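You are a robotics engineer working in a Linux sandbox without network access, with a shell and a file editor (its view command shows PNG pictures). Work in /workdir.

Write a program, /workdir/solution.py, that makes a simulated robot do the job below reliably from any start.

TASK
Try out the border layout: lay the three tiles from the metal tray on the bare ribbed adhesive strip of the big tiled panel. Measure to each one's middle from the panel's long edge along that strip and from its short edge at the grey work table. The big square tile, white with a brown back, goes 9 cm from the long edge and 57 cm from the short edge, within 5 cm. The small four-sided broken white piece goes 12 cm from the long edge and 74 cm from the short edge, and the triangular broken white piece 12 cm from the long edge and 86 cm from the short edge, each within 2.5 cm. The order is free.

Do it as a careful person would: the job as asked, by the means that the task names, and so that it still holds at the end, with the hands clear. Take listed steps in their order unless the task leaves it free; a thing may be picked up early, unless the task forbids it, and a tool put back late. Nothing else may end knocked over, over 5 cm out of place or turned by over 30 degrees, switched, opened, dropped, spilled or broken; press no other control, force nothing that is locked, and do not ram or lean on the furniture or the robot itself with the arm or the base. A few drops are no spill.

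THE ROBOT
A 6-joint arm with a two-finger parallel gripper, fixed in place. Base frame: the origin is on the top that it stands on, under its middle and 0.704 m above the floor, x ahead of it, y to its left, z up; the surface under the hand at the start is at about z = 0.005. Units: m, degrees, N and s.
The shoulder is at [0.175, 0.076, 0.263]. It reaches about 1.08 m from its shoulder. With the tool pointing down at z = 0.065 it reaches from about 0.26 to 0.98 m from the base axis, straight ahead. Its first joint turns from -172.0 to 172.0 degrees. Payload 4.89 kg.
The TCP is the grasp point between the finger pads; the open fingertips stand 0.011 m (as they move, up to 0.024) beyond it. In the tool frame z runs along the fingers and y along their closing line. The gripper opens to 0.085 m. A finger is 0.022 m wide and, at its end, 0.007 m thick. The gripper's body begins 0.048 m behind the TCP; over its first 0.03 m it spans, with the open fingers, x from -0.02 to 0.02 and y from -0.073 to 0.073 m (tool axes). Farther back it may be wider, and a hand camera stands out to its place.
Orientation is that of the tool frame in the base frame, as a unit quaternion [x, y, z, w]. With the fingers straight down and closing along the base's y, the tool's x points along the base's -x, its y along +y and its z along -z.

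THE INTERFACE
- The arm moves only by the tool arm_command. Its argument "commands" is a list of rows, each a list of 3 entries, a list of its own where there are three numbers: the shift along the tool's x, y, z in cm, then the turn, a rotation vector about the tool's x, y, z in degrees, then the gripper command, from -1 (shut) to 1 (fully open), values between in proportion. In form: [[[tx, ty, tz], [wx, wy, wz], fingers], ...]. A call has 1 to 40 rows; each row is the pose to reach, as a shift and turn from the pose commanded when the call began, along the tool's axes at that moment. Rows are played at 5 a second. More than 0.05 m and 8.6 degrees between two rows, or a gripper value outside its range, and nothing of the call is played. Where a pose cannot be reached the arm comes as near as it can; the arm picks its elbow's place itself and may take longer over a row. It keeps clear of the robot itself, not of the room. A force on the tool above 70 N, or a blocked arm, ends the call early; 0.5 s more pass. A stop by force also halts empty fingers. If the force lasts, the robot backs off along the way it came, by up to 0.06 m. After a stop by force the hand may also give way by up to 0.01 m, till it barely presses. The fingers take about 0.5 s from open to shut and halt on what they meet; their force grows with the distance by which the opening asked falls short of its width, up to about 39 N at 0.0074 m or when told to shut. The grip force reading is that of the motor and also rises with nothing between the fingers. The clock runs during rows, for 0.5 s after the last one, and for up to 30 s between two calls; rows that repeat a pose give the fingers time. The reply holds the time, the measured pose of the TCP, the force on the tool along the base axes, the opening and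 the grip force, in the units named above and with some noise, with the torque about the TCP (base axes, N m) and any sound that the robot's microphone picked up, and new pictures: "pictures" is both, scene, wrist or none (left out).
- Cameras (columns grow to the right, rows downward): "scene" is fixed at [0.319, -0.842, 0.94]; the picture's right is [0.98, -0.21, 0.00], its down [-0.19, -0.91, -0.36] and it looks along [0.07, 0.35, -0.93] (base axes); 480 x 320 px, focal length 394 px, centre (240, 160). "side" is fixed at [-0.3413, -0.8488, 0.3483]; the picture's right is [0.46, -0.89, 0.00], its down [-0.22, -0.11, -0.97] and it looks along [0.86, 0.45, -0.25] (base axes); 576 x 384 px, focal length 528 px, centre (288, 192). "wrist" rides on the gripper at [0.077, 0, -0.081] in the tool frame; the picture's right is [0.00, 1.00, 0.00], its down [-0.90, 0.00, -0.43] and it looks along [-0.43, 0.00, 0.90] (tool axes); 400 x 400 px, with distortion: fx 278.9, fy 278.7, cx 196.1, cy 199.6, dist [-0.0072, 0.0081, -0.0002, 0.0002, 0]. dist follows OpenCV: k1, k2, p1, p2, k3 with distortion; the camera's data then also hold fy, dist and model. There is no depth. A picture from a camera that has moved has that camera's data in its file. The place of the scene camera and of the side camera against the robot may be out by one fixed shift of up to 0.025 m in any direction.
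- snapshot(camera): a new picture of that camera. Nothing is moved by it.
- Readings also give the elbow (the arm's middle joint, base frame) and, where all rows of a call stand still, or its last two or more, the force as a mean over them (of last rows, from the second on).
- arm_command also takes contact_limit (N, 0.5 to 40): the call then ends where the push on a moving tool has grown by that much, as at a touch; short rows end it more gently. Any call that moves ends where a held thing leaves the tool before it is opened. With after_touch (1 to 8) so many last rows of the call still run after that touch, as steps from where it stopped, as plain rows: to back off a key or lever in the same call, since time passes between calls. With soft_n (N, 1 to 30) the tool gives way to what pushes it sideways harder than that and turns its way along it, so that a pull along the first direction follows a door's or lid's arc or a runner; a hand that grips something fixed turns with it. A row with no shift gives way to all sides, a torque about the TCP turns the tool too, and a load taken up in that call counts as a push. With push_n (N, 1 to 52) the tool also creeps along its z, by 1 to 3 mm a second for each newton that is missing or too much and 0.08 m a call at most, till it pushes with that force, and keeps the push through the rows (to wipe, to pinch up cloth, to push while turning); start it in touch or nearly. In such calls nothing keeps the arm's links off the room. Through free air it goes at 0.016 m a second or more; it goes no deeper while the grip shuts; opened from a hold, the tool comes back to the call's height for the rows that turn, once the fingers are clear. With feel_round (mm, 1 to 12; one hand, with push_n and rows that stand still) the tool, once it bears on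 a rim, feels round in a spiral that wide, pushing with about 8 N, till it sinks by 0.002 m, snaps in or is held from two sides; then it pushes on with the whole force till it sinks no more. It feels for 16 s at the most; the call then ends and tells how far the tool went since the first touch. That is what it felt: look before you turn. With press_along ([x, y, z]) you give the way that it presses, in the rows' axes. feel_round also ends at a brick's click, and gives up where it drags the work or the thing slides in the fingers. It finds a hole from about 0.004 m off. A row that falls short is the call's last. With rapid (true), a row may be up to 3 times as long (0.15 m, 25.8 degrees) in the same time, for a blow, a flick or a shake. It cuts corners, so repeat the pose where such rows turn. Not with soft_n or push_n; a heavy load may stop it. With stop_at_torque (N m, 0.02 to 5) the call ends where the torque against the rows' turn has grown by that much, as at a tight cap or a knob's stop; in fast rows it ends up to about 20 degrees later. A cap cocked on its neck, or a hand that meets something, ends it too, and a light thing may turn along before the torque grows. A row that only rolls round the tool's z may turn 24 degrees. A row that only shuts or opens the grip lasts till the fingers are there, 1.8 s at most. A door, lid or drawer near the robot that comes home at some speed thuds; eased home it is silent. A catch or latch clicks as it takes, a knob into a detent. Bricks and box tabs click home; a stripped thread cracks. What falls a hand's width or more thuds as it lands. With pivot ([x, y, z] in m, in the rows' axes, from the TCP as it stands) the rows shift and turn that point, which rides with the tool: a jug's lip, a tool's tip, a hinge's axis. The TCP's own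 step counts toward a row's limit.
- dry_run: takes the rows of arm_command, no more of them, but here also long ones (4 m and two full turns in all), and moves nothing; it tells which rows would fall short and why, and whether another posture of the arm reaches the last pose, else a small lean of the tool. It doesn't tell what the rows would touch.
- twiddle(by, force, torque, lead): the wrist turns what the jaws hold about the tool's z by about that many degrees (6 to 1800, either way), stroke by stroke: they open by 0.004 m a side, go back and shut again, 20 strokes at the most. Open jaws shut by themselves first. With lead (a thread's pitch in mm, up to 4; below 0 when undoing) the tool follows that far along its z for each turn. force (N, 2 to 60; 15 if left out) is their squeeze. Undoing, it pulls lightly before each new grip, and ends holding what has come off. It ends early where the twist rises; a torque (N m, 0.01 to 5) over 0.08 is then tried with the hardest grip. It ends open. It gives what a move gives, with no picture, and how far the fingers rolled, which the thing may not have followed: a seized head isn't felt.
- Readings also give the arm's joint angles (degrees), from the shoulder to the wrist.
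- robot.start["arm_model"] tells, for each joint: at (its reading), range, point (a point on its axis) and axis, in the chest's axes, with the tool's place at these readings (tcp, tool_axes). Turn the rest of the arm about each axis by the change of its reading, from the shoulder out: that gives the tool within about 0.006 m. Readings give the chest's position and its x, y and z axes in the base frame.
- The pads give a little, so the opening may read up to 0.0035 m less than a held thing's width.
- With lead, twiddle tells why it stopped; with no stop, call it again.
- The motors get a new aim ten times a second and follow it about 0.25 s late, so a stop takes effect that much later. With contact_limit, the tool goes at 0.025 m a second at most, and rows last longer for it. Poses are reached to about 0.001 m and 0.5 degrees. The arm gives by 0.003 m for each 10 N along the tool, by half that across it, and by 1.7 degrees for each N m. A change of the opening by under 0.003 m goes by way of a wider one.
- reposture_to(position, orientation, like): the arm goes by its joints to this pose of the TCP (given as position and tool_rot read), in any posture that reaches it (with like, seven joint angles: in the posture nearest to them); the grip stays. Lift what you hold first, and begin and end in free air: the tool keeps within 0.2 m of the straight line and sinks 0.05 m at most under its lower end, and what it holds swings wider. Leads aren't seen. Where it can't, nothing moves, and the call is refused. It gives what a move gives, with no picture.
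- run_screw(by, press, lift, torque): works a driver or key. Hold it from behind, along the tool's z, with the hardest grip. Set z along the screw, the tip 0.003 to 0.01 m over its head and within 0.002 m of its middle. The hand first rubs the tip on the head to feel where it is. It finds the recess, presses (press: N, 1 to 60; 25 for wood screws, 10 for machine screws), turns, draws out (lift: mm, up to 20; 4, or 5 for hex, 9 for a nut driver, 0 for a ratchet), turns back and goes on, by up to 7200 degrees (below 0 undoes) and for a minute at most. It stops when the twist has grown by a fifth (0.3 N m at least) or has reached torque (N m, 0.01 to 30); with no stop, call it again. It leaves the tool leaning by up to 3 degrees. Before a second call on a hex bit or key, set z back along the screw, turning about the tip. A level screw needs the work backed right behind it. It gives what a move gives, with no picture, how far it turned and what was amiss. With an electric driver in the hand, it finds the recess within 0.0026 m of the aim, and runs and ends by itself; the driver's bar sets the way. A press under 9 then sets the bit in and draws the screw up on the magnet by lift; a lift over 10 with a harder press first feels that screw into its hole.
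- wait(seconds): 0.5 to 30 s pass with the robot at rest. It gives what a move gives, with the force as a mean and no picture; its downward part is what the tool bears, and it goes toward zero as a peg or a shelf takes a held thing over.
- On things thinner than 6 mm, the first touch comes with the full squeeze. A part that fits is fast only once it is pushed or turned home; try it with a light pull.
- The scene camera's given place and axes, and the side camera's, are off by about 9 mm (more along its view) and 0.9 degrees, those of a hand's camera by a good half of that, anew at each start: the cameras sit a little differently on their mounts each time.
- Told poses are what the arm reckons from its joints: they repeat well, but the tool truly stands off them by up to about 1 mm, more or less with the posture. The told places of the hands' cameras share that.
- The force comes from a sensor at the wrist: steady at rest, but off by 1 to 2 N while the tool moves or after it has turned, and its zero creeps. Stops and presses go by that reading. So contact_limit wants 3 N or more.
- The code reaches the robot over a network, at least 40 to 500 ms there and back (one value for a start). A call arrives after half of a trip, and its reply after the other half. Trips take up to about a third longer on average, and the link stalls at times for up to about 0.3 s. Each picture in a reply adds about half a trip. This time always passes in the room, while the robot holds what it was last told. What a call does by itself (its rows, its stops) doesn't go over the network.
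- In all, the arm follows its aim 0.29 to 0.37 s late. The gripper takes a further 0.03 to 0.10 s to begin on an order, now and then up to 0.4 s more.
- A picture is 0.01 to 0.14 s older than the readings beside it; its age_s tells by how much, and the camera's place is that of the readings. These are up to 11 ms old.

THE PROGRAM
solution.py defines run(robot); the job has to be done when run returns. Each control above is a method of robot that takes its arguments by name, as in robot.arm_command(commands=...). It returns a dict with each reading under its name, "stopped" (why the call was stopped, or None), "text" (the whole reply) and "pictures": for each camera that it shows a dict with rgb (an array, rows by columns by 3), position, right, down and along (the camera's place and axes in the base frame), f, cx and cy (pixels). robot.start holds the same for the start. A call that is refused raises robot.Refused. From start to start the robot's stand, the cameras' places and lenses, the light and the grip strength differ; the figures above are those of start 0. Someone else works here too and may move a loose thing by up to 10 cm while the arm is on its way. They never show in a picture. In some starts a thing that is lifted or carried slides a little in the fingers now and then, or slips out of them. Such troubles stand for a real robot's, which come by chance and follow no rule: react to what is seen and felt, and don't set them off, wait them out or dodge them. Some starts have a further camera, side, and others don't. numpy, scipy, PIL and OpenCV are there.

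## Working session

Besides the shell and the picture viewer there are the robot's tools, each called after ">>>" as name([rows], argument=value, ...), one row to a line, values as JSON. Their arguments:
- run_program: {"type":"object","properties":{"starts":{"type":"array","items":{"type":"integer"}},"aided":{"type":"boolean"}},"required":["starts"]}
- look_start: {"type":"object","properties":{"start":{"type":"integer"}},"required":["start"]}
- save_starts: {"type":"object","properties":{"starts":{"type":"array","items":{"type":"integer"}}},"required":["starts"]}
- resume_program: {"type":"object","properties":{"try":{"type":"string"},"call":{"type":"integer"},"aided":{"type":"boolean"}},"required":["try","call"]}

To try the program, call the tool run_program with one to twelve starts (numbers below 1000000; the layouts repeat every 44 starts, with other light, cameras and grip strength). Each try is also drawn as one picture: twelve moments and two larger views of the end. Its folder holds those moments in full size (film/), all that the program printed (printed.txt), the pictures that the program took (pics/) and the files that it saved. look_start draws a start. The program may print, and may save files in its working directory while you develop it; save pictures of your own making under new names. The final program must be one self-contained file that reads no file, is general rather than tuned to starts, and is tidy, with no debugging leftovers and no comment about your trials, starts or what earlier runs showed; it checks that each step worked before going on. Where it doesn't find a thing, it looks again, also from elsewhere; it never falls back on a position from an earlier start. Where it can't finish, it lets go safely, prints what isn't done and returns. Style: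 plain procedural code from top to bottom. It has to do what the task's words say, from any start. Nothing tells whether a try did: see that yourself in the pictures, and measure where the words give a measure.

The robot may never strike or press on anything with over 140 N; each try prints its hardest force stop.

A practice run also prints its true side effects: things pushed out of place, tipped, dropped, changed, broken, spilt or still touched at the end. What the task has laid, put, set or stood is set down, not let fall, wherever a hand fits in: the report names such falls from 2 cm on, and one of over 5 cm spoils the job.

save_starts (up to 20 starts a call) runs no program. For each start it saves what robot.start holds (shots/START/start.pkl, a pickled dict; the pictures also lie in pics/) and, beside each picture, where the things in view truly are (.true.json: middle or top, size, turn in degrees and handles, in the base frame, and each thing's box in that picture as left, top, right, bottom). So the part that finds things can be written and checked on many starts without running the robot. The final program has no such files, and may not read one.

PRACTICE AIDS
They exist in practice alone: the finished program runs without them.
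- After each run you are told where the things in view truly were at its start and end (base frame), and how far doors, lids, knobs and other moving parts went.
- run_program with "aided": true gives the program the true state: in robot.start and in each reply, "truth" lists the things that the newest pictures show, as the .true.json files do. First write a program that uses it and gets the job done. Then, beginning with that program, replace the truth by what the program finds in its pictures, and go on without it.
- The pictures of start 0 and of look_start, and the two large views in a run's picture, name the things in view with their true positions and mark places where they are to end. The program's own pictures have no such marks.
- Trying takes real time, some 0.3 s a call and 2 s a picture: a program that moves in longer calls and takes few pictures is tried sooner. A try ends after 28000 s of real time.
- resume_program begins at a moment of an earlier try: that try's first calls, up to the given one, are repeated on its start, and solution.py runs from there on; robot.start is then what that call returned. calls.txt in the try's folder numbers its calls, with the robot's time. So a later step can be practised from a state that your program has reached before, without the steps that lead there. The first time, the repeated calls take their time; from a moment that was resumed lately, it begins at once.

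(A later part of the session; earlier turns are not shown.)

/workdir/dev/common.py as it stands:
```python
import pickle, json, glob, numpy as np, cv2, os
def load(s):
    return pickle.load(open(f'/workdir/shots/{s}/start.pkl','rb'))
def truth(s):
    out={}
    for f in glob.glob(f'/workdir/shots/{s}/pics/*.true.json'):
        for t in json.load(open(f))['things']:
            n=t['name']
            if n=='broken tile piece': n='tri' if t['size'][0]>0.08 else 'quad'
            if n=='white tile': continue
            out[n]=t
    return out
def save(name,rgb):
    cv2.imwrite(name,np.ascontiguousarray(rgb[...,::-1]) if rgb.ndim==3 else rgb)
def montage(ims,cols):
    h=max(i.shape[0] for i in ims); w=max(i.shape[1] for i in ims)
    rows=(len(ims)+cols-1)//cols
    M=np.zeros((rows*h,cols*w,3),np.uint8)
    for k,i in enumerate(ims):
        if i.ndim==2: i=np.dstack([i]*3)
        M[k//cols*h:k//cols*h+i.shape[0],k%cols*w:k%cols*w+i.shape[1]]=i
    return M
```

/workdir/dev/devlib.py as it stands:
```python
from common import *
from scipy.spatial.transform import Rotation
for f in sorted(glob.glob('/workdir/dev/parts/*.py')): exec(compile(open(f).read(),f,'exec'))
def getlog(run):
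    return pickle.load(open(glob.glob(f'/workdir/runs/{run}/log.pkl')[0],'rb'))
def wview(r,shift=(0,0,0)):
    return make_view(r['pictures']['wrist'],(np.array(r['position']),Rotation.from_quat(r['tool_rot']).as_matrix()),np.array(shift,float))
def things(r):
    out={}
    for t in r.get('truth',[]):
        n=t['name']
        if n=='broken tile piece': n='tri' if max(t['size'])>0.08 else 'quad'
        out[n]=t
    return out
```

>>> run_program(starts=[0,1,2,3,4,5])

```text
start 0: the program ran to its end; ended at 328 s after 105 calls; force stops 0; side effects: none; picture: runs/009_start0/film.png
truly, at the start (base frame, m): square white tile middle [0.58, -0.675, 0.124], turned -99.0 degrees; third border spot on the panel top [0.286, -0.506, 0.005], turned -180.0 degrees; broken tile piece middle [0.587, -0.545, 0.02], turned 180.0 degrees; tiled panel middle [1.023, -1.172, -0.007], turned -180.0 degrees; broken tile piece middle [0.495, -0.533, 0.02], turned 180.0 degrees; tile behind the corner tile middle [0.541, -0.304, 0.008], turned -180.0 degrees; white tile middle [0.541, -0.506, 0.008], turned -180.0 degrees; front right corner tile middle [0.541, -0.102, 0.008], turned -180.0 degrees; side tray middle [0.58, -0.65, 0.04], turned -90.0 degrees; white tile middle [0.541, -0.709, 0.008], turned 180.0 degrees
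truly, at the end (base frame, m): square white tile middle [0.265, -0.511, 0.008], turned 180.0 degrees; third border spot on the panel top [0.286, -0.506, 0.005], turned -180.0 degrees; broken tile piece middle [0.293, -0.804, 0.008], turned 180.0 degrees; tiled panel middle [1.023, -1.172, -0.007], turned -180.0 degrees; broken tile piece middle [0.294, -0.683, 0.008], turned 178.0 degrees; white tile middle [0.541, -0.709, 0.008], turned 180.0 degrees; white tile middle [0.541, -0.911, 0.008], turned 180.0 degrees; side tray middle [0.58, -0.65, 0.04], turned -90.0 degrees; white tile middle [0.541, -0.506, 0.008], turned -180.0 degrees; white tile middle [0.542, -1.114, 0.008], turned 180.0 degrees

start 1: the program ran to its end; ended at 390 s after 138 calls; force stops 0; side effects: none; picture: runs/009_start1/film.png
truly, at the start (base frame, m): square white tile middle [0.53, -0.775, 0.124], turned -99.0 degrees; third border spot on the panel top [0.236, -0.606, 0.005], turned 180.0 degrees; broken tile piece middle [0.537, -0.645, 0.02], turned 180.0 degrees; tiled panel middle [0.972, -1.272, -0.007], turned 180.0 degrees; broken tile piece middle [0.445, -0.633, 0.02], turned 180.0 degrees
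truly, at the end (base frame, m): square white tile middle [0.215, -0.613, 0.008], turned 179.0 degrees; third border spot on the panel top [0.236, -0.606, 0.005], turned 180.0 degrees; broken tile piece middle [0.243, -0.903, 0.008], turned 180.0 degrees; tiled panel middle [0.972, -1.272, -0.007], turned 180.0 degrees; broken tile piece middle [0.458, -0.537, 0.02], turned -173.0 degrees; white tile middle [0.491, -0.809, 0.008], turned 180.0 degrees; white tile middle [0.491, -1.011, 0.008], turned 180.0 degrees; side tray middle [0.53, -0.75, 0.04], turned -90.0 degrees; white tile middle [0.491, -0.607, 0.008], turned 180.0 degrees; white tile middle [0.491, -1.214, 0.008], turned 180.0 degrees
Not done: the four-sided piece does not lie at its place.

start 2: the program ran to its end; ended at 294 s after 94 calls; force stops 0; side effects: none; picture: runs/009_start2/film.png
truly, at the start (base frame, m): square white tile middle [0.53, -0.725, 0.124], turned -99.0 degrees; third border spot on the panel top [0.236, -0.556, 0.005], turned 180.0 degrees; broken tile piece middle [0.537, -0.595, 0.02], turned 180.0 degrees; tiled panel middle [0.972, -1.222, -0.007], turned 180.0 degrees; broken tile piece middle [0.445, -0.583, 0.02], turned 180.0 degrees
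truly, at the end (base frame, m): square white tile middle [0.213, -0.563, 0.008], turned -179.0 degrees; third border spot on the panel top [0.236, -0.556, 0.005], turned 180.0 degrees; broken tile piece middle [0.246, -0.853, 0.008], turned 180.0 degrees; tiled panel middle [0.972, -1.222, -0.007], turned 180.0 degrees; broken tile piece middle [0.245, -0.734, 0.008], turned 180.0 degrees; white tile middle [0.491, -0.759, 0.008], turned 180.0 degrees; white tile middle [0.491, -0.961, 0.008], turned 180.0 degrees; side tray middle [0.53, -0.7, 0.04], turned -90.0 degrees; white tile middle [0.491, -0.557, 0.008], turned 180.0 degrees; white tile middle [0.491, -1.164, 0.008], turned 180.0 degrees

start 3: the program ran to its end; ended at 435 s after 130 calls; force stops 0; side effects: none; picture: runs/009_start3/film.png
truly, at the start (base frame, m): square white tile middle [0.58, -0.675, 0.124], turned -99.0 degrees; third border spot on the panel top [0.286, -0.506, 0.005], turned -180.0 degrees; broken tile piece middle [0.587, -0.545, 0.02], turned 180.0 degrees; tiled panel middle [1.023, -1.172, -0.007], turned -180.0 degrees; broken tile piece middle [0.495, -0.533, 0.02], turned 180.0 degrees
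truly, at the end (base frame, m): square white tile middle [0.264, -0.511, 0.008], turned -180.0 degrees; third border spot on the panel top [0.286, -0.506, 0.005], turned -180.0 degrees; broken tile piece middle [0.296, -0.804, 0.008], turned 178.0 degrees; tiled panel middle [1.023, -1.172, -0.007], turned -180.0 degrees; broken tile piece middle [0.294, -0.684, 0.008], turned 180.0 degrees; white tile middle [0.541, -0.709, 0.008], turned 180.0 degrees; white tile middle [0.541, -0.911, 0.008], turned 180.0 degrees; side tray middle [0.58, -0.65, 0.04], turned -90.0 degrees; white tile middle [0.541, -0.506, 0.008], turned -180.0 degrees; white tile middle [0.542, -1.114, 0.008], turned 180.0 degrees

start 4: the program ran to its end; ended at 279 s after 102 calls; force stops 0; side effects: none; picture: runs/009_start4/film.png
truly, at the start (base frame, m): square white tile middle [0.53, -0.775, 0.124], turned -99.0 degrees; third border spot on the panel top [0.236, -0.606, 0.005], turned 180.0 degrees; broken tile piece middle [0.537, -0.645, 0.02], turned 180.0 degrees; tiled panel middle [0.972, -1.272, -0.007], turned 180.0 degrees; broken tile piece middle [0.445, -0.633, 0.02], turned 180.0 degrees
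truly, at the end (base frame, m): square white tile middle [0.214, -0.624, 0.008], turned 177.0 degrees; third border spot on the panel top [0.236, -0.606, 0.005], turned 180.0 degrees; broken tile piece middle [0.249, -0.905, 0.008], turned 179.0 degrees; tiled panel middle [0.972, -1.272, -0.007], turned 180.0 degrees; broken tile piece middle [0.248, -0.787, 0.008], turned 177.0 degrees; white tile middle [0.491, -0.809, 0.008], turned 180.0 degrees; white tile middle [0.491, -1.011, 0.008], turned 180.0 degrees; side tray middle [0.53, -0.75, 0.04], turned -90.0 degrees; white tile middle [0.491, -0.607, 0.008], turned 180.0 degrees; white tile middle [0.491, -1.214, 0.008], turned 180.0 degrees

start 5: the program ran to its end; ended at 415 s after 149 calls; force stops 0; side effects: none; picture: runs/009_start5/film.png
truly, at the start (base frame, m): square white tile middle [0.53, -0.725, 0.124], turned -99.0 degrees; third border spot on the panel top [0.236, -0.556, 0.005], turned -180.0 degrees; broken tile piece middle [0.537, -0.595, 0.02], turned 180.0 degrees; tiled panel middle [0.973, -1.222, -0.007], turned -180.0 degrees; broken tile piece middle [0.445, -0.583, 0.02], turned 180.0 degrees; tile behind the corner tile middle [0.491, -0.354, 0.008], turned -180.0 degrees; front right corner tile middle [0.491, -0.152, 0.008], turned -180.0 degrees; white tile middle [0.491, -0.556, 0.008], turned -180.0 degrees
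truly, at the end (base frame, m): square white tile middle [0.214, -0.566, 0.008], turned -179.0 degrees; third border spot on the panel top [0.236, -0.556, 0.005], turned -180.0 degrees; broken tile piece middle [0.249, -0.857, 0.008], turned 180.0 degrees; tiled panel middle [0.973, -1.222, -0.007], turned -180.0 degrees; broken tile piece middle [0.246, -0.735, 0.008], turned -175.0 degrees; white tile middle [0.491, -0.759, 0.008], turned 180.0 degrees; white tile middle [0.491, -0.961, 0.008], turned 180.0 degrees; side tray middle [0.53, -0.7, 0.04], turned -90.0 degrees; white tile middle [0.491, -0.556, 0.008], turned -180.0 degrees; white tile middle [0.492, -1.164, 0.008], turned 180.0 degrees
```

```bash
cd /workdir; ls runs/009_start1 runs/009_start1/pics | head -30; grep -h "fit_long_edge\|short_edge_in" runs/009_start*/dbg.txt; grep -n "four-sided" runs/009_start1/dbg.txt | cut -c1-160; grep -c "left the tool" runs/009_start*/dbg.txt; grep -h bring_home\  runs/009_start*/dbg.txt | grep "^  >"
```

```text
runs/009_start1:
calls.txt
dbg.txt
film
film.png
log.pkl
pics
printed.txt
solution.py

runs/009_start1/pics:
000_scene.json
000_scene.png
000_side.json
000_side.png
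000_wrist.json
000_wrist.png
001_scene.json
001_scene.png
002_wrist.json
002_wrist.png
003_wrist.json
003_wrist.png
004_wrist.json
004_wrist.png
006_wrist.json
006_wrist.png
008_wrist.json
008_wrist.png
012_wrist.json
  > fit_long_edge ([ 0.1748 -0.6159  0.0005],[ 1.     -0.0079  0.    ]) 0.0s
  > short_edge_in [0.1802 0.0569 0.0005] 0.0s
  > fit_long_edge ([ 0.1258 -0.6218  0.0014],[ 1.     -0.0053  0.    ]) 0.0s
  > short_edge_in [ 0.1288 -0.0435  0.0014] 0.0s
  > fit_long_edge ([ 0.1245 -0.67   -0.0014],[1.     0.0077 0.    ]) 0.0s
  > short_edge_in [ 0.1193  0.0058 -0.0014] 0.0s
  > fit_long_edge ([ 0.1753 -0.6204 -0.    ],[1.     0.0028 0.    ]) 0.0s
  > short_edge_in [ 0.1734  0.0564 -0.    ] 0.0s
  > fit_long_edge ([ 0.1247 -0.6195  0.0006],[0.9999 0.0118 0.    ]) 0.0s
  > short_edge_in [ 0.118  -0.0477  0.0006] 0.0s
  > fit_long_edge ([ 0.1252 -0.6198 -0.    ],[0.9999 0.012  0.    ]) 0.0s
  > short_edge_in [ 0.1177  0.0024 -0.    ] 0.0s
78:  > find_lying four-sided piece (([ 0.4452 -0.6337  0.0215],R[x-0.4 z0.0]),0.7946) 1.8s
81:  > find_lying four-sided piece (([ 0.4455 -0.6332  0.0216],R[x179.8 z0.0]),0.8074) 3.4s
82:  > miss_of four-sided piece inf 0.0s
85:  > plan_grip four-sided piece (0,[ 0.4455 -0.6335  0.0216],R[x170.1 z180.0],0.0463) 0.0s
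93:  > grip_piece four-sided piece None 0.1s
99:  > find_lying four-sided piece (([ 0.459  -0.5384  0.0216],R[x-173.3 z0.0]),0.8337) 2.2s
100:  > miss_of four-sided piece inf 0.0s
103:  > plan_grip four-sided piece (1,[ 0.459  -0.5386  0.0216],R[x84.3 z180.0],0.0608) 0.0s
108:  > grip_piece four-sided piece None 0.1s
114:  > find_lying four-sided piece (([ 0.4582 -0.5381  0.0214],R[x-173.1 z0.0]),1.0000) 0.2s
115:  > miss_of four-sided piece inf 0.0s
118:  > plan_grip four-sided piece (0,[ 0.4582 -0.5384  0.0214],R[x177.1 z180.0],0.0463) 0.0s
122:  > grip_piece four-sided piece None 0.1s
128:  > find_lying four-sided piece (([ 0.4582 -0.5384  0.0215],R[x6.9 z0.0]),1.0000) 0.2s
129:  > miss_of four-sided piece inf 0.0s
132:  > plan_grip four-sided piece (1,[ 0.4582 -0.5382  0.0215],R[x84.5 z180.0],0.0608) 0.0s
137:  > grip_piece four-sided piece None 0.1s
143:  > find_lying four-sided piece (([ 0.4582 -0.5381  0.0217],R[x-173.1 z0.0]),1.0000) 0.2s
144:  > miss_of four-sided piece inf 0.0s
147:  > plan_grip four-sided piece (0,[ 0.4582 -0.5384  0.0217],R[x177.2 z180.0],0.0463) 0.0s
151:  > grip_piece four-sided piece None 0.1s
157:  > find_lying four-sided piece (([ 0.4584 -0.5384  0.0215],R[x7.0 z0.0]),1.0000) 0.2s
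158:  > miss_of four-sided piece inf 0.0s
161:  > plan_grip four-sided piece (1,[ 0.4584 -0.5382  0.0215],R[x84.5 z180.0],0.0608) 0.0s
166:  > grip_piece four-sided piece None 0.1s
172:  > find_lying four-sided piece (([ 0.4582 -0.5384  0.0216],R[x6.9 z0.0]),1.0000) 0.2s
173:  > miss_of four-sided piece inf 0.0s
176:  > plan_grip four-sided piece (0,[ 0.4582 -0.5382  0.0216],R[x177.2 z180.0],0.0463) 0.0s
180:  > grip_piece four-sided piece None 0.1s
182:  > bring_home four-sided piece (False,6) 9.3s
runs/009_start0/dbg.txt:1
runs/009_start1/dbg.txt:0
runs/009_start2/dbg.txt:0
runs/009_start3/dbg.txt:2
runs/009_start4/dbg.txt:0
runs/009_start5/dbg.txt:4
  > bring_home square tile (True,1) 49.7s
  > bring_home four-sided piece (True,2) 4.1s
  > bring_home triangular piece (True,1) 4.7s
  > bring_home square tile (True,1) 55.9s
  > bring_home four-sided piece (False,6) 9.3s
  > bring_home triangular piece (True,1) 4.1s
  > bring_home square tile (True,1) 56.2s
  > bring_home four-sided piece (True,1) 2.3s
  > bring_home triangular piece (True,1) 5.4s
  > bring_home square tile (True,1) 54.2s
  > bring_home four-sided piece (True,1) 12.0s
  > bring_home triangular piece (True,3) 5.7s
  > bring_home square tile (True,0) 22.5s
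  > bring_home four-sided piece (True,3) 10.0s
  > bring_home triangular piece (True,1) 4.0s
  > bring_home square tile (True,1) 44.2s
  > bring_home four-sided piece (True,4) 28.6s
  > bring_home triangular piece (True,1) 3.7s
```

View /workdir/runs/009_start1/film.png

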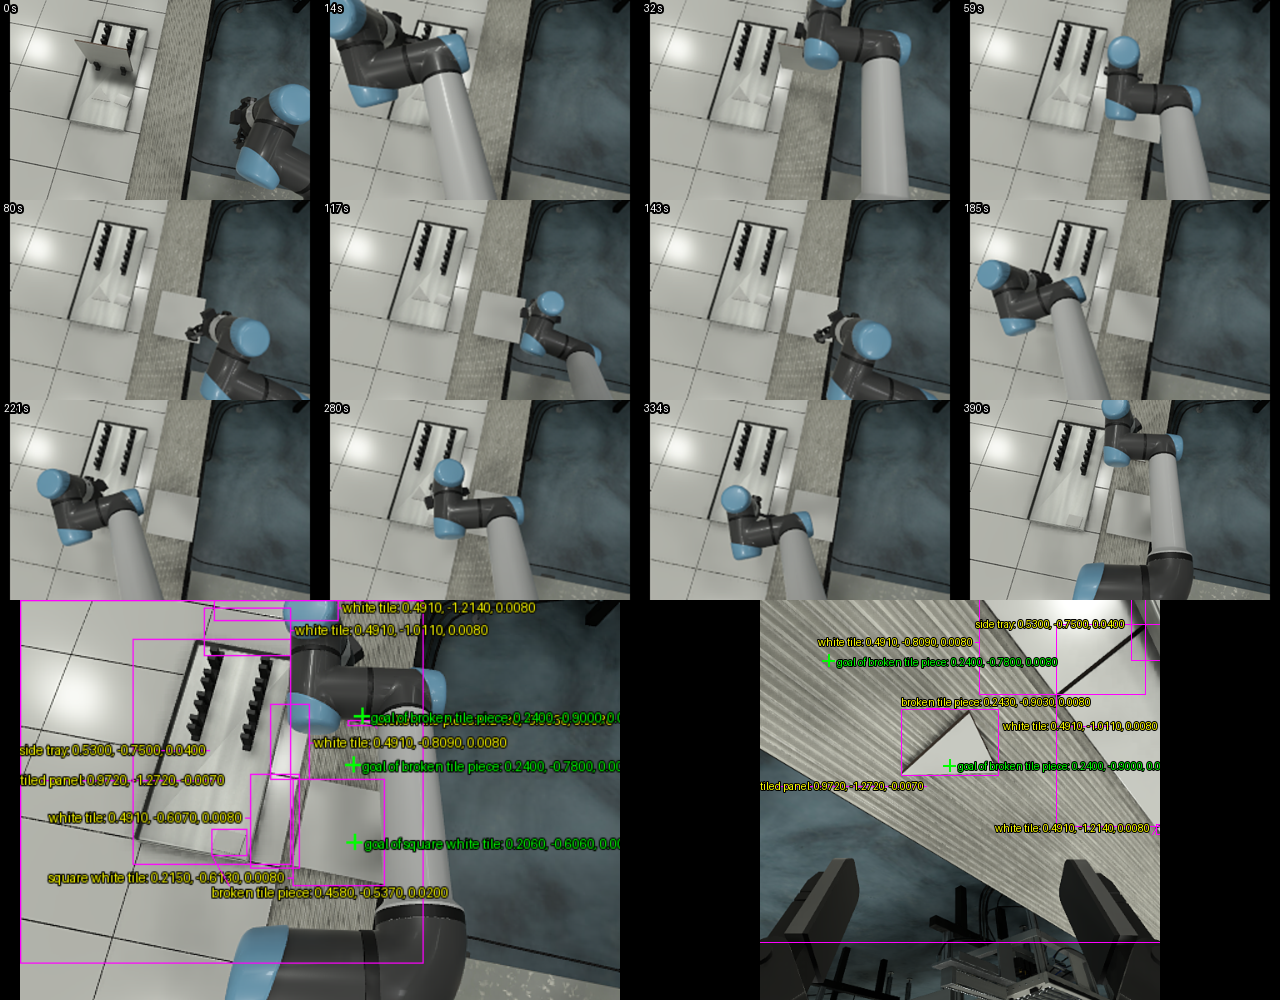

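```bash
cd /workdir; sed -n 85,123p runs/009_start1/dbg.txt | grep -v "   dry" | cut -c1-190; cd dev; cat > pics.py <<'E'
from devlib import *
import sys
ims=[]
for a in sys.argv[1:]:
    if '_' in a: L=getlog(a); continue
    im=L[int(a)][1]['pictures']['wrist']['rgb'].copy(); cv2.putText(im,a+' '+L[int(a)][0],(5,15),0,.5,(255,0,0),1); ims.append(im)
save('log.png',montage(ims,min(4,len(ims))))
E
python3 pics.py 009_start1 14 15 16 17
```

```text
  > plan_grip four-sided piece (0,[ 0.4455 -0.6335  0.0216],R[x170.1 z180.0],0.0463) 0.0s
view_from<grip_piece 197.6 [0.4263, -0.6303, 0.1066] F [1.2, -0.3, 0.2] open 0.0853 0.2 [-70, 44, 0, 81, 124, 90, -60]   pic17
grip_piece<lay_piece 198.8 [0.4446, -0.6331, 0.089] F [0.9, -0.3, -0.4] open 0.0624 0.1 [-69, 46, 0, 79, 125, 90, -59]   
grip_piece<lay_piece 201.3 [0.4462, -0.6338, 0.0472] F [0.1, -0.1, 0.4] open 0.0624 0.0 [-69, 50, 0, 79, 129, 90, -59]   
grip_piece<lay_piece 204.8 [0.446, -0.6339, 0.0348] F [0.2, 0.2, 0.4] open 0.0624 0.5 [-69, 51, 0, 79, 130, 90, -59] stopped in row 13: the force on the tool changed b  
grip_piece<lay_piece 205.7 [0.446, -0.6335, 0.0387] F [0.1, 0.0, -0.3] open 0.0624 0.0 [-69, 51, 0, 79, 130, 90, -59]   
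set_grip<grip_piece 207.6 [0.4463, -0.6339, 0.0403] F [-0.8, 1.4, 4.5] open 0.0 19.2 [-69, 51, 0, 79, 129, 90, -59]   
set_grip<grip_piece 209.8 [0.4463, -0.6338, 0.0405] F [-0.1, 0.3, -0.3] open 0.0629 0.1 [-69, 51, 0, 79, 129, 90, -59]   
  > grip_piece four-sided piece None 0.1s
rise<bring_home 211.3 [0.446, -0.6333, 0.1074] F [-0.3, 0.4, -0.6] open 0.0629 0.1 [-69, 45, 0, 78, 123, 90, -59]   
view_from<look_for_lying 214.3 [0.4066, -0.6599, 0.1656] F [-1.8, 2.4, 1.8] open 0.0853 0.2 [-78, 43, 0, 72, 108, 75, -113]   pic18
view_from<look_for_lying 220.8 [0.479, -0.6006, 0.1648] F [3.7, -1.4, -4.8] open 0.0853 0.0 [-60, 40, 0, 80, 125, 106, 74]   pic19
  > find_lying four-sided piece (([ 0.459  -0.5384  0.0216],R[x-173.3 z0.0]),0.8337) 2.2s
  > miss_of four-sided piece inf 0.0s
  > grip_cost 0.1429 0.0s
  > grip_cost 0.1825 0.0s
  > plan_grip four-sided piece (1,[ 0.459  -0.5386  0.0216],R[x84.3 z180.0],0.0608) 0.0s
view_from<grip_piece 226.0 [0.4607, -0.5182, 0.1074] F [3.3, -0.9, -3.5] open 0.0853 0.0 [-64, 36, 0, 96, 132, 90, 32]   pic20
grip_piece<lay_piece 227.2 [0.4588, -0.5385, 0.086] F [3.7, -0.7, -3.4] open 0.0772 0.0 [-65, 39, 0, 93, 132, 90, 31]   
grip_piece<lay_piece 229.7 [0.459, -0.5385, 0.0428] F [-0.1, -0.4, -0.2] open 0.0772 0.1 [-65, 43, 0, 94, 138, 90, 30]   
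grip_piece<lay_piece 231.4 [0.4597, -0.5387, 0.0395] F [0.8, 0.0, 0.0] open 0.0772 0.0 [-65, 44, 0, 94, 138, 90, 31] stopped in row 6: the force on the tool changed by  
  > grip_piece four-sided piece None 0.1s
rise<bring_home 232.9 [0.4587, -0.5389, 0.11] F [-0.1, 0.2, -0.6] open 0.0772 0.0 [-65, 37, 0, 93, 130, 90, 31]   
view_from<look_for_lying 238.3 [0.4202, -0.5645, 0.1651] F [-5.1, 3.2, 5.1] open 0.0853 0.1 [-75, 33, 0, 90, 117, 74, -110]   pic21
view_from<look_for_lying 244.9 [0.4924, -0.506, 0.1649] F [0.3, -0.5, -1.3] open 0.0853 0.2 [-55, 33, 0, 92, 128, 106, 80]   pic22
  > find_lying four-sided piece (([ 0.4582 -0.5381  0.0214],R[x-173.1 z0.0]),1.0000) 0.2s
  > miss_of four-sided piece inf 0.0s
  > grip_cost 0.1429 0.0s
  > grip_cost 0.2222 0.0s
  > plan_grip four-sided piece (0,[ 0.4582 -0.5384  0.0214],R[x177.1 z180.0],0.0463) 0.0s
view_from<grip_piece 250.7 [0.4386, -0.5369, 0.1067] F [-4.0, 0.9, 3.5] open 0.0853 0.1 [-67, 36, 0, 95, 131, 90, -64]   pic23
grip_piece<lay_piece 251.9 [0.4583, -0.5387, 0.0899] F [-4.4, 1.2, 3.6] open 0.0624 0.1 [-65, 39, 0, 93, 132, 90, -62]   
grip_piece<lay_piece 254.4 [0.4584, -0.5389, 0.0527] F [0.6, -0.4, 1.0] open 0.0624 0.2 [-65, 42, 0, 94, 136, 90, -62] stopped in row 9: the force on the tool changed by  
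  > grip_piece four-sided piece None 0.1s
rise<bring_home 255.8 [0.4582, -0.5387, 0.109] F [0.9, 0.4, -0.8] open 0.0624 0.1 [-65, 37, 0, 93, 130, 90, -62]   
```

View /workdir/dev/log.png

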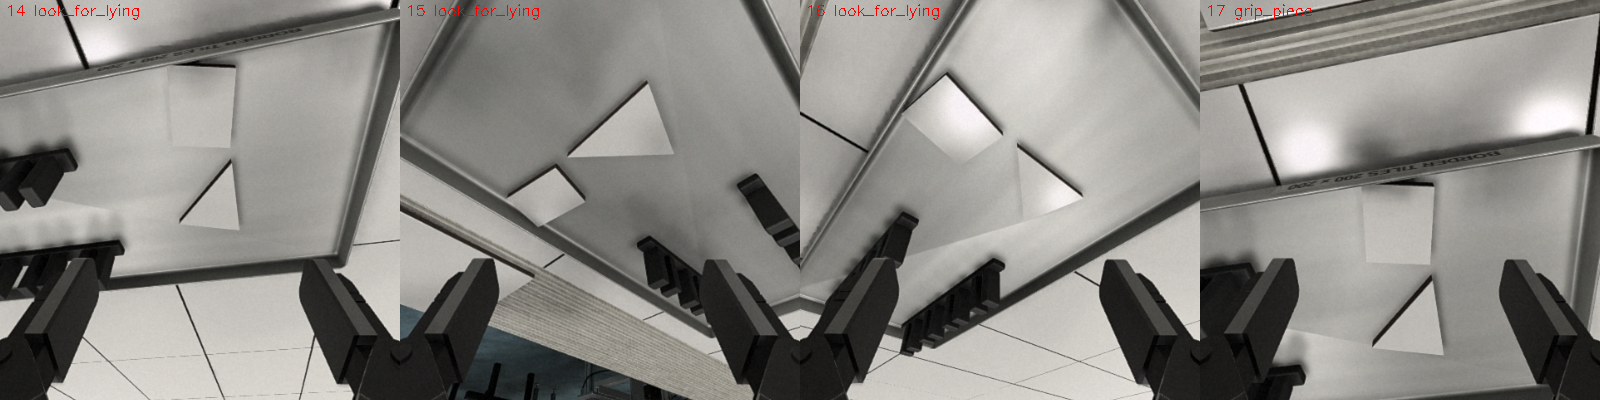

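```bash
cd /workdir/dev; python3 pics.py 009_start1 18 20 22 23; grep -h "pic" ../runs/009_start1/dbg.txt | wc -l; grep -v "   dry\|^rise" ../runs/009_start5/dbg.txt | sed -n 8,200p | grep -v "grip_cost\|miss_of\|view_from\|grip_piece<" | cut -c1-165
```

```text
41
  > fit_standing_tile ([ 0.5282 -0.7274  0.1218],R[x1.0 z89.8]) 0.2s
  > standing_score 0.9965 0.0s
  > spot_standing_tile ([ 0.5282 -0.7274  0.1218],R[x1.0 z89.8]) 0.2s
  > fit_standing_tile ([ 0.5283 -0.7256  0.1232],R[x0.7 z90.2]) 0.3s
  > standing_score 0.9904 0.0s
  > standing_score 0.9997 0.0s
  > fit_standing_tile ([ 0.5308 -0.7254  0.1232],R[x0.6 z90.2]) 0.1s
  > standing_score 0.9980 0.0s
take_from_rack<lay_square_tile 27.1 [0.5307, -0.7248, 0.2096] F [-0.1, 0.4, 0.4] open 0.05 0.0 [-66, 59, 0, 36, 95, 90, -66]   
set_grip<take_from_rack 28.6 [0.5307, -0.7248, 0.2096] F [0.1, 0.3, 0.4] open 0.0181 0.1 [-66, 59, 0, 36, 95, 90, -66]   
set_grip<take_from_rack 30.0 [0.5307, -0.7247, 0.2097] F [-0.1, 0.0, 0.4] open 0.0076 31.7 [-66, 59, 0, 36, 95, 90, -66]   
take_from_rack<lay_square_tile 32.3 [0.531, -0.7251, 0.2705] F [0.1, -0.5, -5.6] open 0.0076 31.7 [-66, 59, 0, 27, 86, 90, -66]   
  > take_from_rack 0.0000 0.2s
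swing_level<lay_square_tile 35.0 [0.2862, -0.7274, 0.2708] F [0.7, -0.1, -4.9] open 0.0076 32.1 [-83, 39, 0, 63, 102, 90, -83]   
swing_level<lay_square_tile 38.8 [0.2824, -0.6464, 0.2288] F [0.1, -0.1, -5.6] open 0.0076 31.9 [-82, 30, 0, 84, 114, 90, 7]   
swing_level<lay_square_tile 43.3 [0.0993, -0.6474, 0.0541] F [-0.8, 0.4, -5.6] open 0.0076 31.4 [-118, 59, 0, 78, 68, 30, -72]   
  > swing_level True 0.0s
lower_tile<lay_square_tile 45.4 [0.0971, -0.5676, 0.0407] F [-0.2, -0.1, -5.5] open 0.0076 32.0 [-122, 57, 0, 90, 69, 34, -80]   
lower_tile<lay_square_tile 48.3 [0.0967, -0.5676, 0.0259] F [-0.4, 0.2, -3.6] open 0.0076 31.3 [-122, 59, 0, 89, 69, 33, -81] stopped in row 9: the force on the tool
lower_tile<lay_square_tile 50.2 [0.096, -0.5677, 0.009] F [-1.3, -1.2, -4.4] open 0.0076 32.3 [-123, 64, 0, 84, 60, 33, -88]   
lower_tile<lay_square_tile 51.5 [0.0958, -0.5676, 0.0082] F [0.2, -0.9, -5.7] open 0.0076 31.9 [-123, 65, 0, 84, 60, 33, -89] stopped in row 4: the force on the tool
  > lower_tile True 0.0s
set_grip<leave_edge 53.0 [0.0956, -0.568, 0.0083] F [0.4, -0.4, -0.8] open 0.02 0.0 [-123, 64, 0, 85, 63, 33, -87]   
leave_edge<lay_square_tile 55.1 [0.0456, -0.5684, 0.0081] F [0.8, -0.3, -0.2] open 0.02 0.1 [-126, 65, 0, 81, 60, 37, -87]   
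leave_edge<lay_square_tile 60.0 [0.2836, -0.6445, 0.2101] F [1.8, -0.1, -0.1] open 0.02 0.0 [-82, 31, 0, 86, 117, 90, 7]   
  > leave_edge True 0.0s
  > find_lying square tile (([ 0.1819 -0.5656  0.0102],R[x-178.9 z0.0]),0.6648) 3.0s
  > find_lying square tile (([ 0.1816 -0.5663  0.0098],R[x-179.0 z0.0]),0.6630) 6.4s
  > find_lying square tile (([ 0.1819 -0.5659  0.0095],R[x1.2 z0.0]),0.7245) 11.8s
push_tile<align_square_tile 109.3 [0.0636, -0.5673, 0.041] F [1.3, -0.5, 1.0] open 0.0853 0.0 [-103, 34, 0, 113, 147, 90, -104]   
push_tile<align_square_tile 112.0 [0.0637, -0.5672, 0.014] F [0.1, 0.1, -0.2] open 0.0853 0.1 [-103, 38, 0, 113, 151, 90, -104]   
push_tile<align_square_tile 115.9 [0.1026, -0.567, 0.0139] F [-9.0, -3.5, -0.7] open 0.0853 0.0 [-99, 38, 0, 113, 151, 90, -100]   
push_tile<align_square_tile 117.2 [0.0981, -0.5666, 0.0138] F [0.5, 1.0, -0.3] open 0.0853 0.1 [-100, 38, 0, 113, 151, 90, -101]   
  > push_tile True 0.0s
  > find_lying square tile (([ 0.2127 -0.5656  0.0101],R[x91.1 z0.0]),0.6587) 3.1s
  > find_lying square tile (([ 0.2125 -0.5662  0.0098],R[x91.2 z0.0]),0.6580) 6.5s
  > find_lying square tile (([ 0.2128 -0.566   0.0096],R[x-88.8 z0.0]),0.7201) 13.3s
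  > bring_home square tile (True,1) 44.2s
  > find_lying four-sided piece (([ 0.4441 -0.5831  0.0211],R[x0.3 z1.9]),0.7776) 1.8s
  > find_lying four-sided piece (([ 0.4443 -0.5829  0.0209],R[x-179.4 z0.0]),0.7880) 3.2s
  > find_lying four-sided piece (([ 0.4444 -0.5829  0.0206],R[x-179.4 z0.0]),0.7944) 6.0s
  > find_lying four-sided piece (([ 0.4441 -0.5824  0.0205],R[x0.3 z0.0]),0.7634) 1.9s
  > find_lying four-sided piece (([ 0.444  -0.5827  0.0204],R[x0.5 z0.0]),0.7790) 3.7s
  > find_lying four-sided piece (([ 0.4442 -0.5826  0.0202],R[x0.4 z0.0]),0.7821) 6.5s
  > plan_grip four-sided piece (0,[ 0.4442 -0.5823  0.0202],R[x170.7 z180.0],0.0463) 0.0s
set_grip<grip_piece 244.7 [0.444, -0.5817, 0.0376] F [0.6, 0.3, -1.0] open 0.0459 32.2 [-68, 46, 0, 89, 135, 90, -59]   
  > grip_piece four-sided piece (0.0463,[-0.     -0.0003  0.0173]) 0.1s
lay_piece<bring_home 246.8 [0.4443, -0.5818, 0.0641] F [0.6, 0.1, -0.7] open 0.0 24.2 [-68, 44, 0, 88, 132, 90, -58] stopped in row 4: the held thing left the tool; 
  > find_lying four-sided piece (([ 0.4441 -0.5823  0.0199],R[x0.7 z0.0]),0.8394) 1.5s
  > plan_grip four-sided piece (0,[ 0.4441 -0.582   0.0199],R[x171.0 z180.0],0.0463) 0.0s
set_grip<grip_piece 273.6 [0.4449, -0.5824, 0.0379] F [0.5, -0.4, 0.4] open 0.0459 31.2 [-68, 46, 0, 88, 135, 90, -59]   
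  > grip_piece four-sided piece (0.0463,[-0.     -0.0003  0.0173]) 0.1s
lay_piece<bring_home 275.6 [0.4447, -0.5826, 0.064] F [0.2, -0.3, -0.4] open 0.0 25.8 [-68, 44, 0, 88, 132, 90, -59] stopped in row 4: the held thing left the tool; 
  > find_lying four-sided piece (([ 0.4441 -0.5823  0.02  ],R[x-179.0 z0.0]),0.8282) 1.5s
  > plan_grip four-sided piece (0,[ 0.4441 -0.5826  0.02  ],R[x171.3 z180.0],0.0463) 0.0s
set_grip<grip_piece 303.2 [0.4442, -0.5827, 0.0378] F [-0.5, 0.1, -0.7] open 0.0459 31.9 [-68, 46, 0, 89, 135, 90, -59]   
  > grip_piece four-sided piece (0.0463,[0.     0.0003 0.0173]) 0.1s
lay_piece<bring_home 304.7 [0.4445, -0.5824, 0.0639] F [-0.6, 0.2, -1.2] open 0.0459 31.6 [-68, 44, 0, 88, 132, 90, -59]   
lay_piece<bring_home 306.1 [0.4017, -0.5831, 0.0644] F [-1.4, 0.3, 1.7] open 0.0 22.1 [-71, 42, 0, 93, 135, 90, -62] stopped in row 5: the held thing left the tool; 
  > find_lying four-sided piece (([ 0.4268 -0.5938  0.0304],R[x6.7 z19.9]),0.8337) 1.5s
  > plan_grip four-sided piece (0,[ 0.4268 -0.5935  0.0304],R[x176.3 z160.1],0.0463) 0.0s
set_grip<grip_piece 335.0 [0.4314, -0.5942, 0.0432] F [0.1, 0.3, -0.1] open 0.0459 31.6 [-63, 51, 0, 78, 119, 108, -58]   
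  > grip_piece four-sided piece (0.0463,[-0.     -0.0003  0.0173]) 0.1s
lay_piece<bring_home 337.1 [0.432, -0.5937, 0.0644] F [0.5, 0.1, -1.2] open 0.0459 31.6 [-69, 44, 0, 88, 132, 90, -65]   
lay_piece<bring_home 339.2 [0.3098, -0.5963, 0.0637] F [0.4, -0.4, -1.2] open 0.0459 31.3 [-79, 39, 0, 98, 137, 90, -75]   
lay_piece<bring_home 341.7 [0.2461, -0.7353, 0.0447] F [0.1, 0.0, -1.3] open 0.0459 31.8 [-86, 52, 0, 76, 128, 90, -82]   
lay_piece<bring_home 345.8 [0.2464, -0.7355, 0.0257] F [0.3, -0.3, 0.9] open 0.0459 31.3 [-86, 54, 0, 76, 129, 90, -82] stopped in row 17: the force on the tool chan
lay_piece<bring_home 347.4 [0.2464, -0.7355, 0.0257] F [-0.3, -0.2, 0.5] open 0.0459 31.5 [-86, 54, 0, 76, 129, 90, -82] stopped in row 5: the force on the tool chan
set_grip<lay_piece 348.9 [0.2464, -0.7355, 0.0257] F [0.0, 0.2, -0.3] open 0.0608 0.0 [-86, 54, 0, 76, 129, 90, -82]   
  > find_lying four-sided piece (([ 0.2454 -0.7353  0.0091],R[x6.3 z0.0]),1.0000) 0.2s
  > bring_home four-sided piece (True,4) 28.6s
  > find_lying triangular piece (([ 0.5367 -0.5944  0.02  ],R[x0.7 z0.0]),0.8132) 1.0s
  > plan_grip triangular piece (0,[ 0.5574 -0.5833  0.02  ],R[x138.1 z180.0],0.0575) 0.0s
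set_grip<grip_piece 388.1 [0.5573, -0.5841, 0.0351] F [0.2, -0.3, 0.1] open 0.0575 31.7 [-60, 54, 0, 74, 127, 90, -18]   
  > grip_piece triangular piece (0.0575,[ 0.008  -0.0221  0.0153]) 0.1s
lay_piece<bring_home 389.7 [0.5573, -0.584, 0.0617] F [0.3, 0.2, -1.0] open 0.0575 31.7 [-60, 52, 0, 73, 125, 90, -18]   
lay_piece<bring_home 393.1 [0.31, -0.5871, 0.0621] F [1.2, 0.0, -0.7] open 0.0575 31.3 [-79, 38, 0, 100, 139, 90, -37]   
lay_piece<bring_home 396.8 [0.2683, -0.8451, 0.0424] F [0.9, 0.2, -1.4] open 0.0575 31.4 [-85, 68, 0, 43, 111, 90, -43]   
lay_piece<bring_home 401.1 [0.2689, -0.8456, 0.0232] F [-0.1, 0.1, 0.6] open 0.0575 31.0 [-85, 69, 0, 43, 112, 90, -43] stopped in row 19: the force on the tool chan
lay_piece<bring_home 402.7 [0.2689, -0.8456, 0.0232] F [0.1, -0.3, 1.1] open 0.0575 32.0 [-85, 69, 0, 43, 112, 90, -43] stopped in row 5: the force on the tool chang
set_grip<lay_piece 404.2 [0.2689, -0.8456, 0.0232] F [0.0, -0.1, 0.7] open 0.0716 0.0 [-85, 69, 0, 43, 112, 90, -43]   
  > find_lying triangular piece (([ 0.2476 -0.8564  0.0085],R[x0.3 z2.3]),0.8244) 2.6s
  > bring_home triangular piece (True,1) 3.7s
```

View /workdir/dev/log.png

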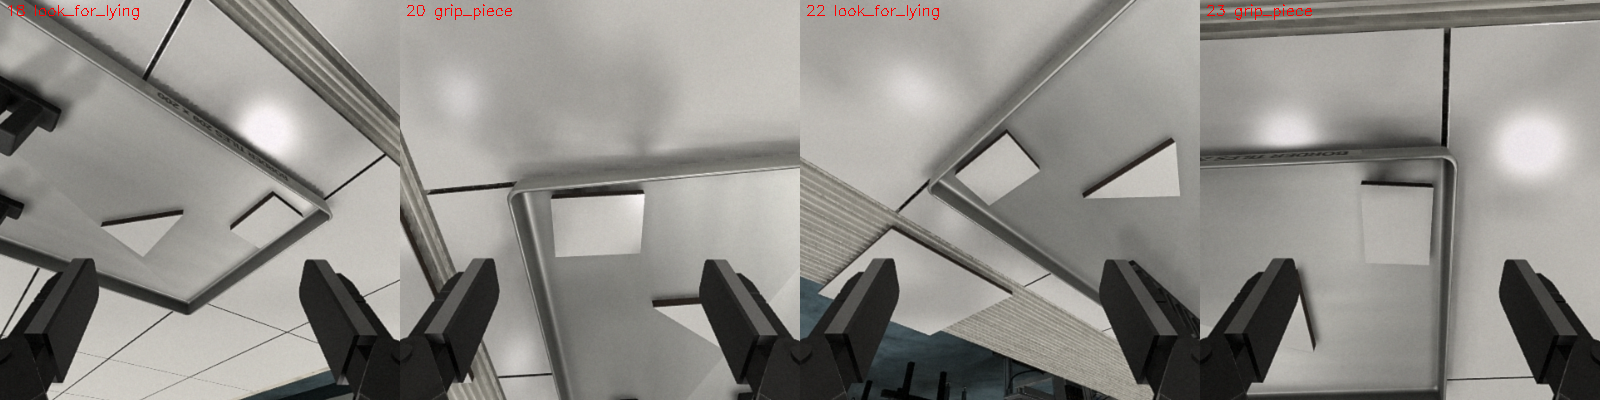

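```bash
cd /workdir/dev; python3 pics.py 009_start5 6 7 10 11 009_start0 6 7 009_start2 8 9; python3 - <<'E'
import cv2
im=cv2.imread('/workdir/dev/log.png'); cv2.imwrite('/workdir/dev/log.png',cv2.resize(im,None,fx=.8,fy=.8,interpolation=cv2.INTER_AREA))
E
grep -h "find_lying square" ../runs/009_start[0-4]/dbg.txt | cut -c1-120; head -12 ../runs/009_start2/dbg.txt | cut -c1-120
```

```text
  > find_lying square tile (([ 0.2442 -0.511   0.0098],R[x-91.1 z0.0]),0.7011) 3.0s
  > find_lying square tile (([ 0.244  -0.5113  0.0094],R[x-91.1 z0.0]),0.7003) 6.2s
  > find_lying square tile (([ 0.2442 -0.5112  0.0091],R[x179.0 z0.0]),0.7511) 13.9s
  > find_lying square tile (([ 0.2648 -0.5109  0.0095],R[x-91.0 z0.0]),0.6731) 3.8s
  > find_lying square tile (([ 0.2647 -0.5114  0.0093],R[x-91.0 z0.0]),0.6729) 7.6s
  > find_lying square tile (([ 0.2649 -0.5112  0.009 ],R[x-91.0 z0.0]),0.7343) 15.0s
  > find_lying square tile (([ 0.184  -0.6148  0.0117],R[x-90.9 z0.0]),0.6679) 4.1s
  > find_lying square tile (([ 0.1842 -0.6146  0.0114],R[x-91.0 z0.0]),0.6679) 8.0s
  > find_lying square tile (([ 0.1842 -0.6146  0.0113],R[x179.0 z0.0]),0.7289) 16.0s
  > find_lying square tile (([ 0.2148 -0.615   0.0108],R[x-90.9 z0.0]),0.6629) 3.9s
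  > find_lying square tile (([ 0.2148 -0.615   0.0109],R[x-90.8 z0.0]),0.6633) 8.5s
  > find_lying square tile (([ 0.2148 -0.6149  0.0108],R[x179.2 z0.0]),0.7244) 15.2s
  > find_lying square tile (([ 0.1802 -0.5621  0.0078],R[x1.3 z0.0]),0.6772) 4.2s
  > find_lying square tile (([ 0.1801 -0.5622  0.0078],R[x1.2 z0.0]),0.6768) 8.6s
  > find_lying square tile (([ 0.1801 -0.5621  0.008 ],R[x-178.8 z0.0]),0.7383) 15.9s
  > find_lying square tile (([ 0.2124 -0.5621  0.0076],R[x91.1 z0.0]),0.6743) 4.0s
  > find_lying square tile (([ 0.4489 -0.3612  0.0238],R[x84.0 z18.3]),0.5713) 8.3s
  > find_lying square tile (([ 0.2124 -0.5621  0.0077],R[x91.2 z0.0]),0.7359) 15.1s
  > find_lying square tile (([ 0.2322 -0.5098  0.0078],R[x-179.5 z0.0]),0.6569) 4.5s
  > find_lying square tile (([ 0.2321 -0.5101  0.008 ],R[x0.5 z0.0]),0.6564) 7.6s
  > find_lying square tile (([ 0.2323 -0.51    0.0078],R[x-179.5 z0.0]),0.7182) 16.0s
  > find_lying square tile (([ 0.2644 -0.5099  0.0081],R[x-89.6 z0.0]),0.6592) 4.2s
  > find_lying square tile (([ 0.2644 -0.5101  0.0083],R[x-89.5 z0.0]),0.6594) 7.8s
  > find_lying square tile (([ 0.2645 -0.5101  0.008 ],R[x-89.5 z0.0]),0.7207) 14.0s
  > find_lying square tile (([ 0.213  -0.6239  0.0099],R[x-2.8 z0.0]),0.7112) 3.3s
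  > find_lying square tile (([ 0.2124 -0.6241  0.0098],R[x-2.8 z0.0]),0.7112) 6.0s
  > find_lying square tile (([ 0.2122 -0.6239  0.01  ],R[x177.2 z0.0]),0.7656) 13.2s
view_from<measure_long_edge 1.5 [-0.1175, -0.7295, 0.2763] F [-0.4, 0.2, -0.1] open 0.0851 0.1 [-114, 37, 0, 66, 102, 90
view_from<measure_long_edge 2.8 [-0.1177, -0.7296, 0.2762] F [-0.5, -0.4, -0.2] open 0.0851 0.1 [-114, 37, 0, 65, 102, 9
view_from<measure_long_edge 6.4 [0.2086, -0.6187, 0.2553] F [-0.3, -0.4, -0.6] open 0.0851 0.2 [-89, 23, 0, 91, 114, 90,
  > camera_shift [ 0.0034  0.002  -0.0097] 0.1s
  > fit_long_edge ([ 0.1245 -0.67   -0.0014],[1.     0.0077 0.    ]) 0.0s
view_from<measure_panel 11.2 [0.3186, -0.1268, 0.2488] F [-0.4, -0.2, -0.2] open 0.0851 0.0 [-54, -30, 0, 141, 111, 90, 
  > short_edge_in [ 0.1193  0.0058 -0.0014] 0.0s
rise<view_from 12.4 [0.3185, -0.1268, 0.2541] F [-0.4, -0.2, -0.7] open 0.0851 0.0 [-54, -30, 0, 140, 110, 90, -54]   
view_from<look_for_standing_tile 17.4 [0.5167, -0.6449, 0.3689] F [-4.4, -2.1, -6.7] open 0.0851 0.1 [-61, 32, 0, 67, 11
  > fit_standing_tile ([ 0.529  -0.7256  0.1217],R[x0.6 z89.8]) 0.2s
  > standing_score 0.9974 0.0s
  > spot_standing_tile ([ 0.529  -0.7256  0.1217],R[x0.6 z89.8]) 0.2s
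```

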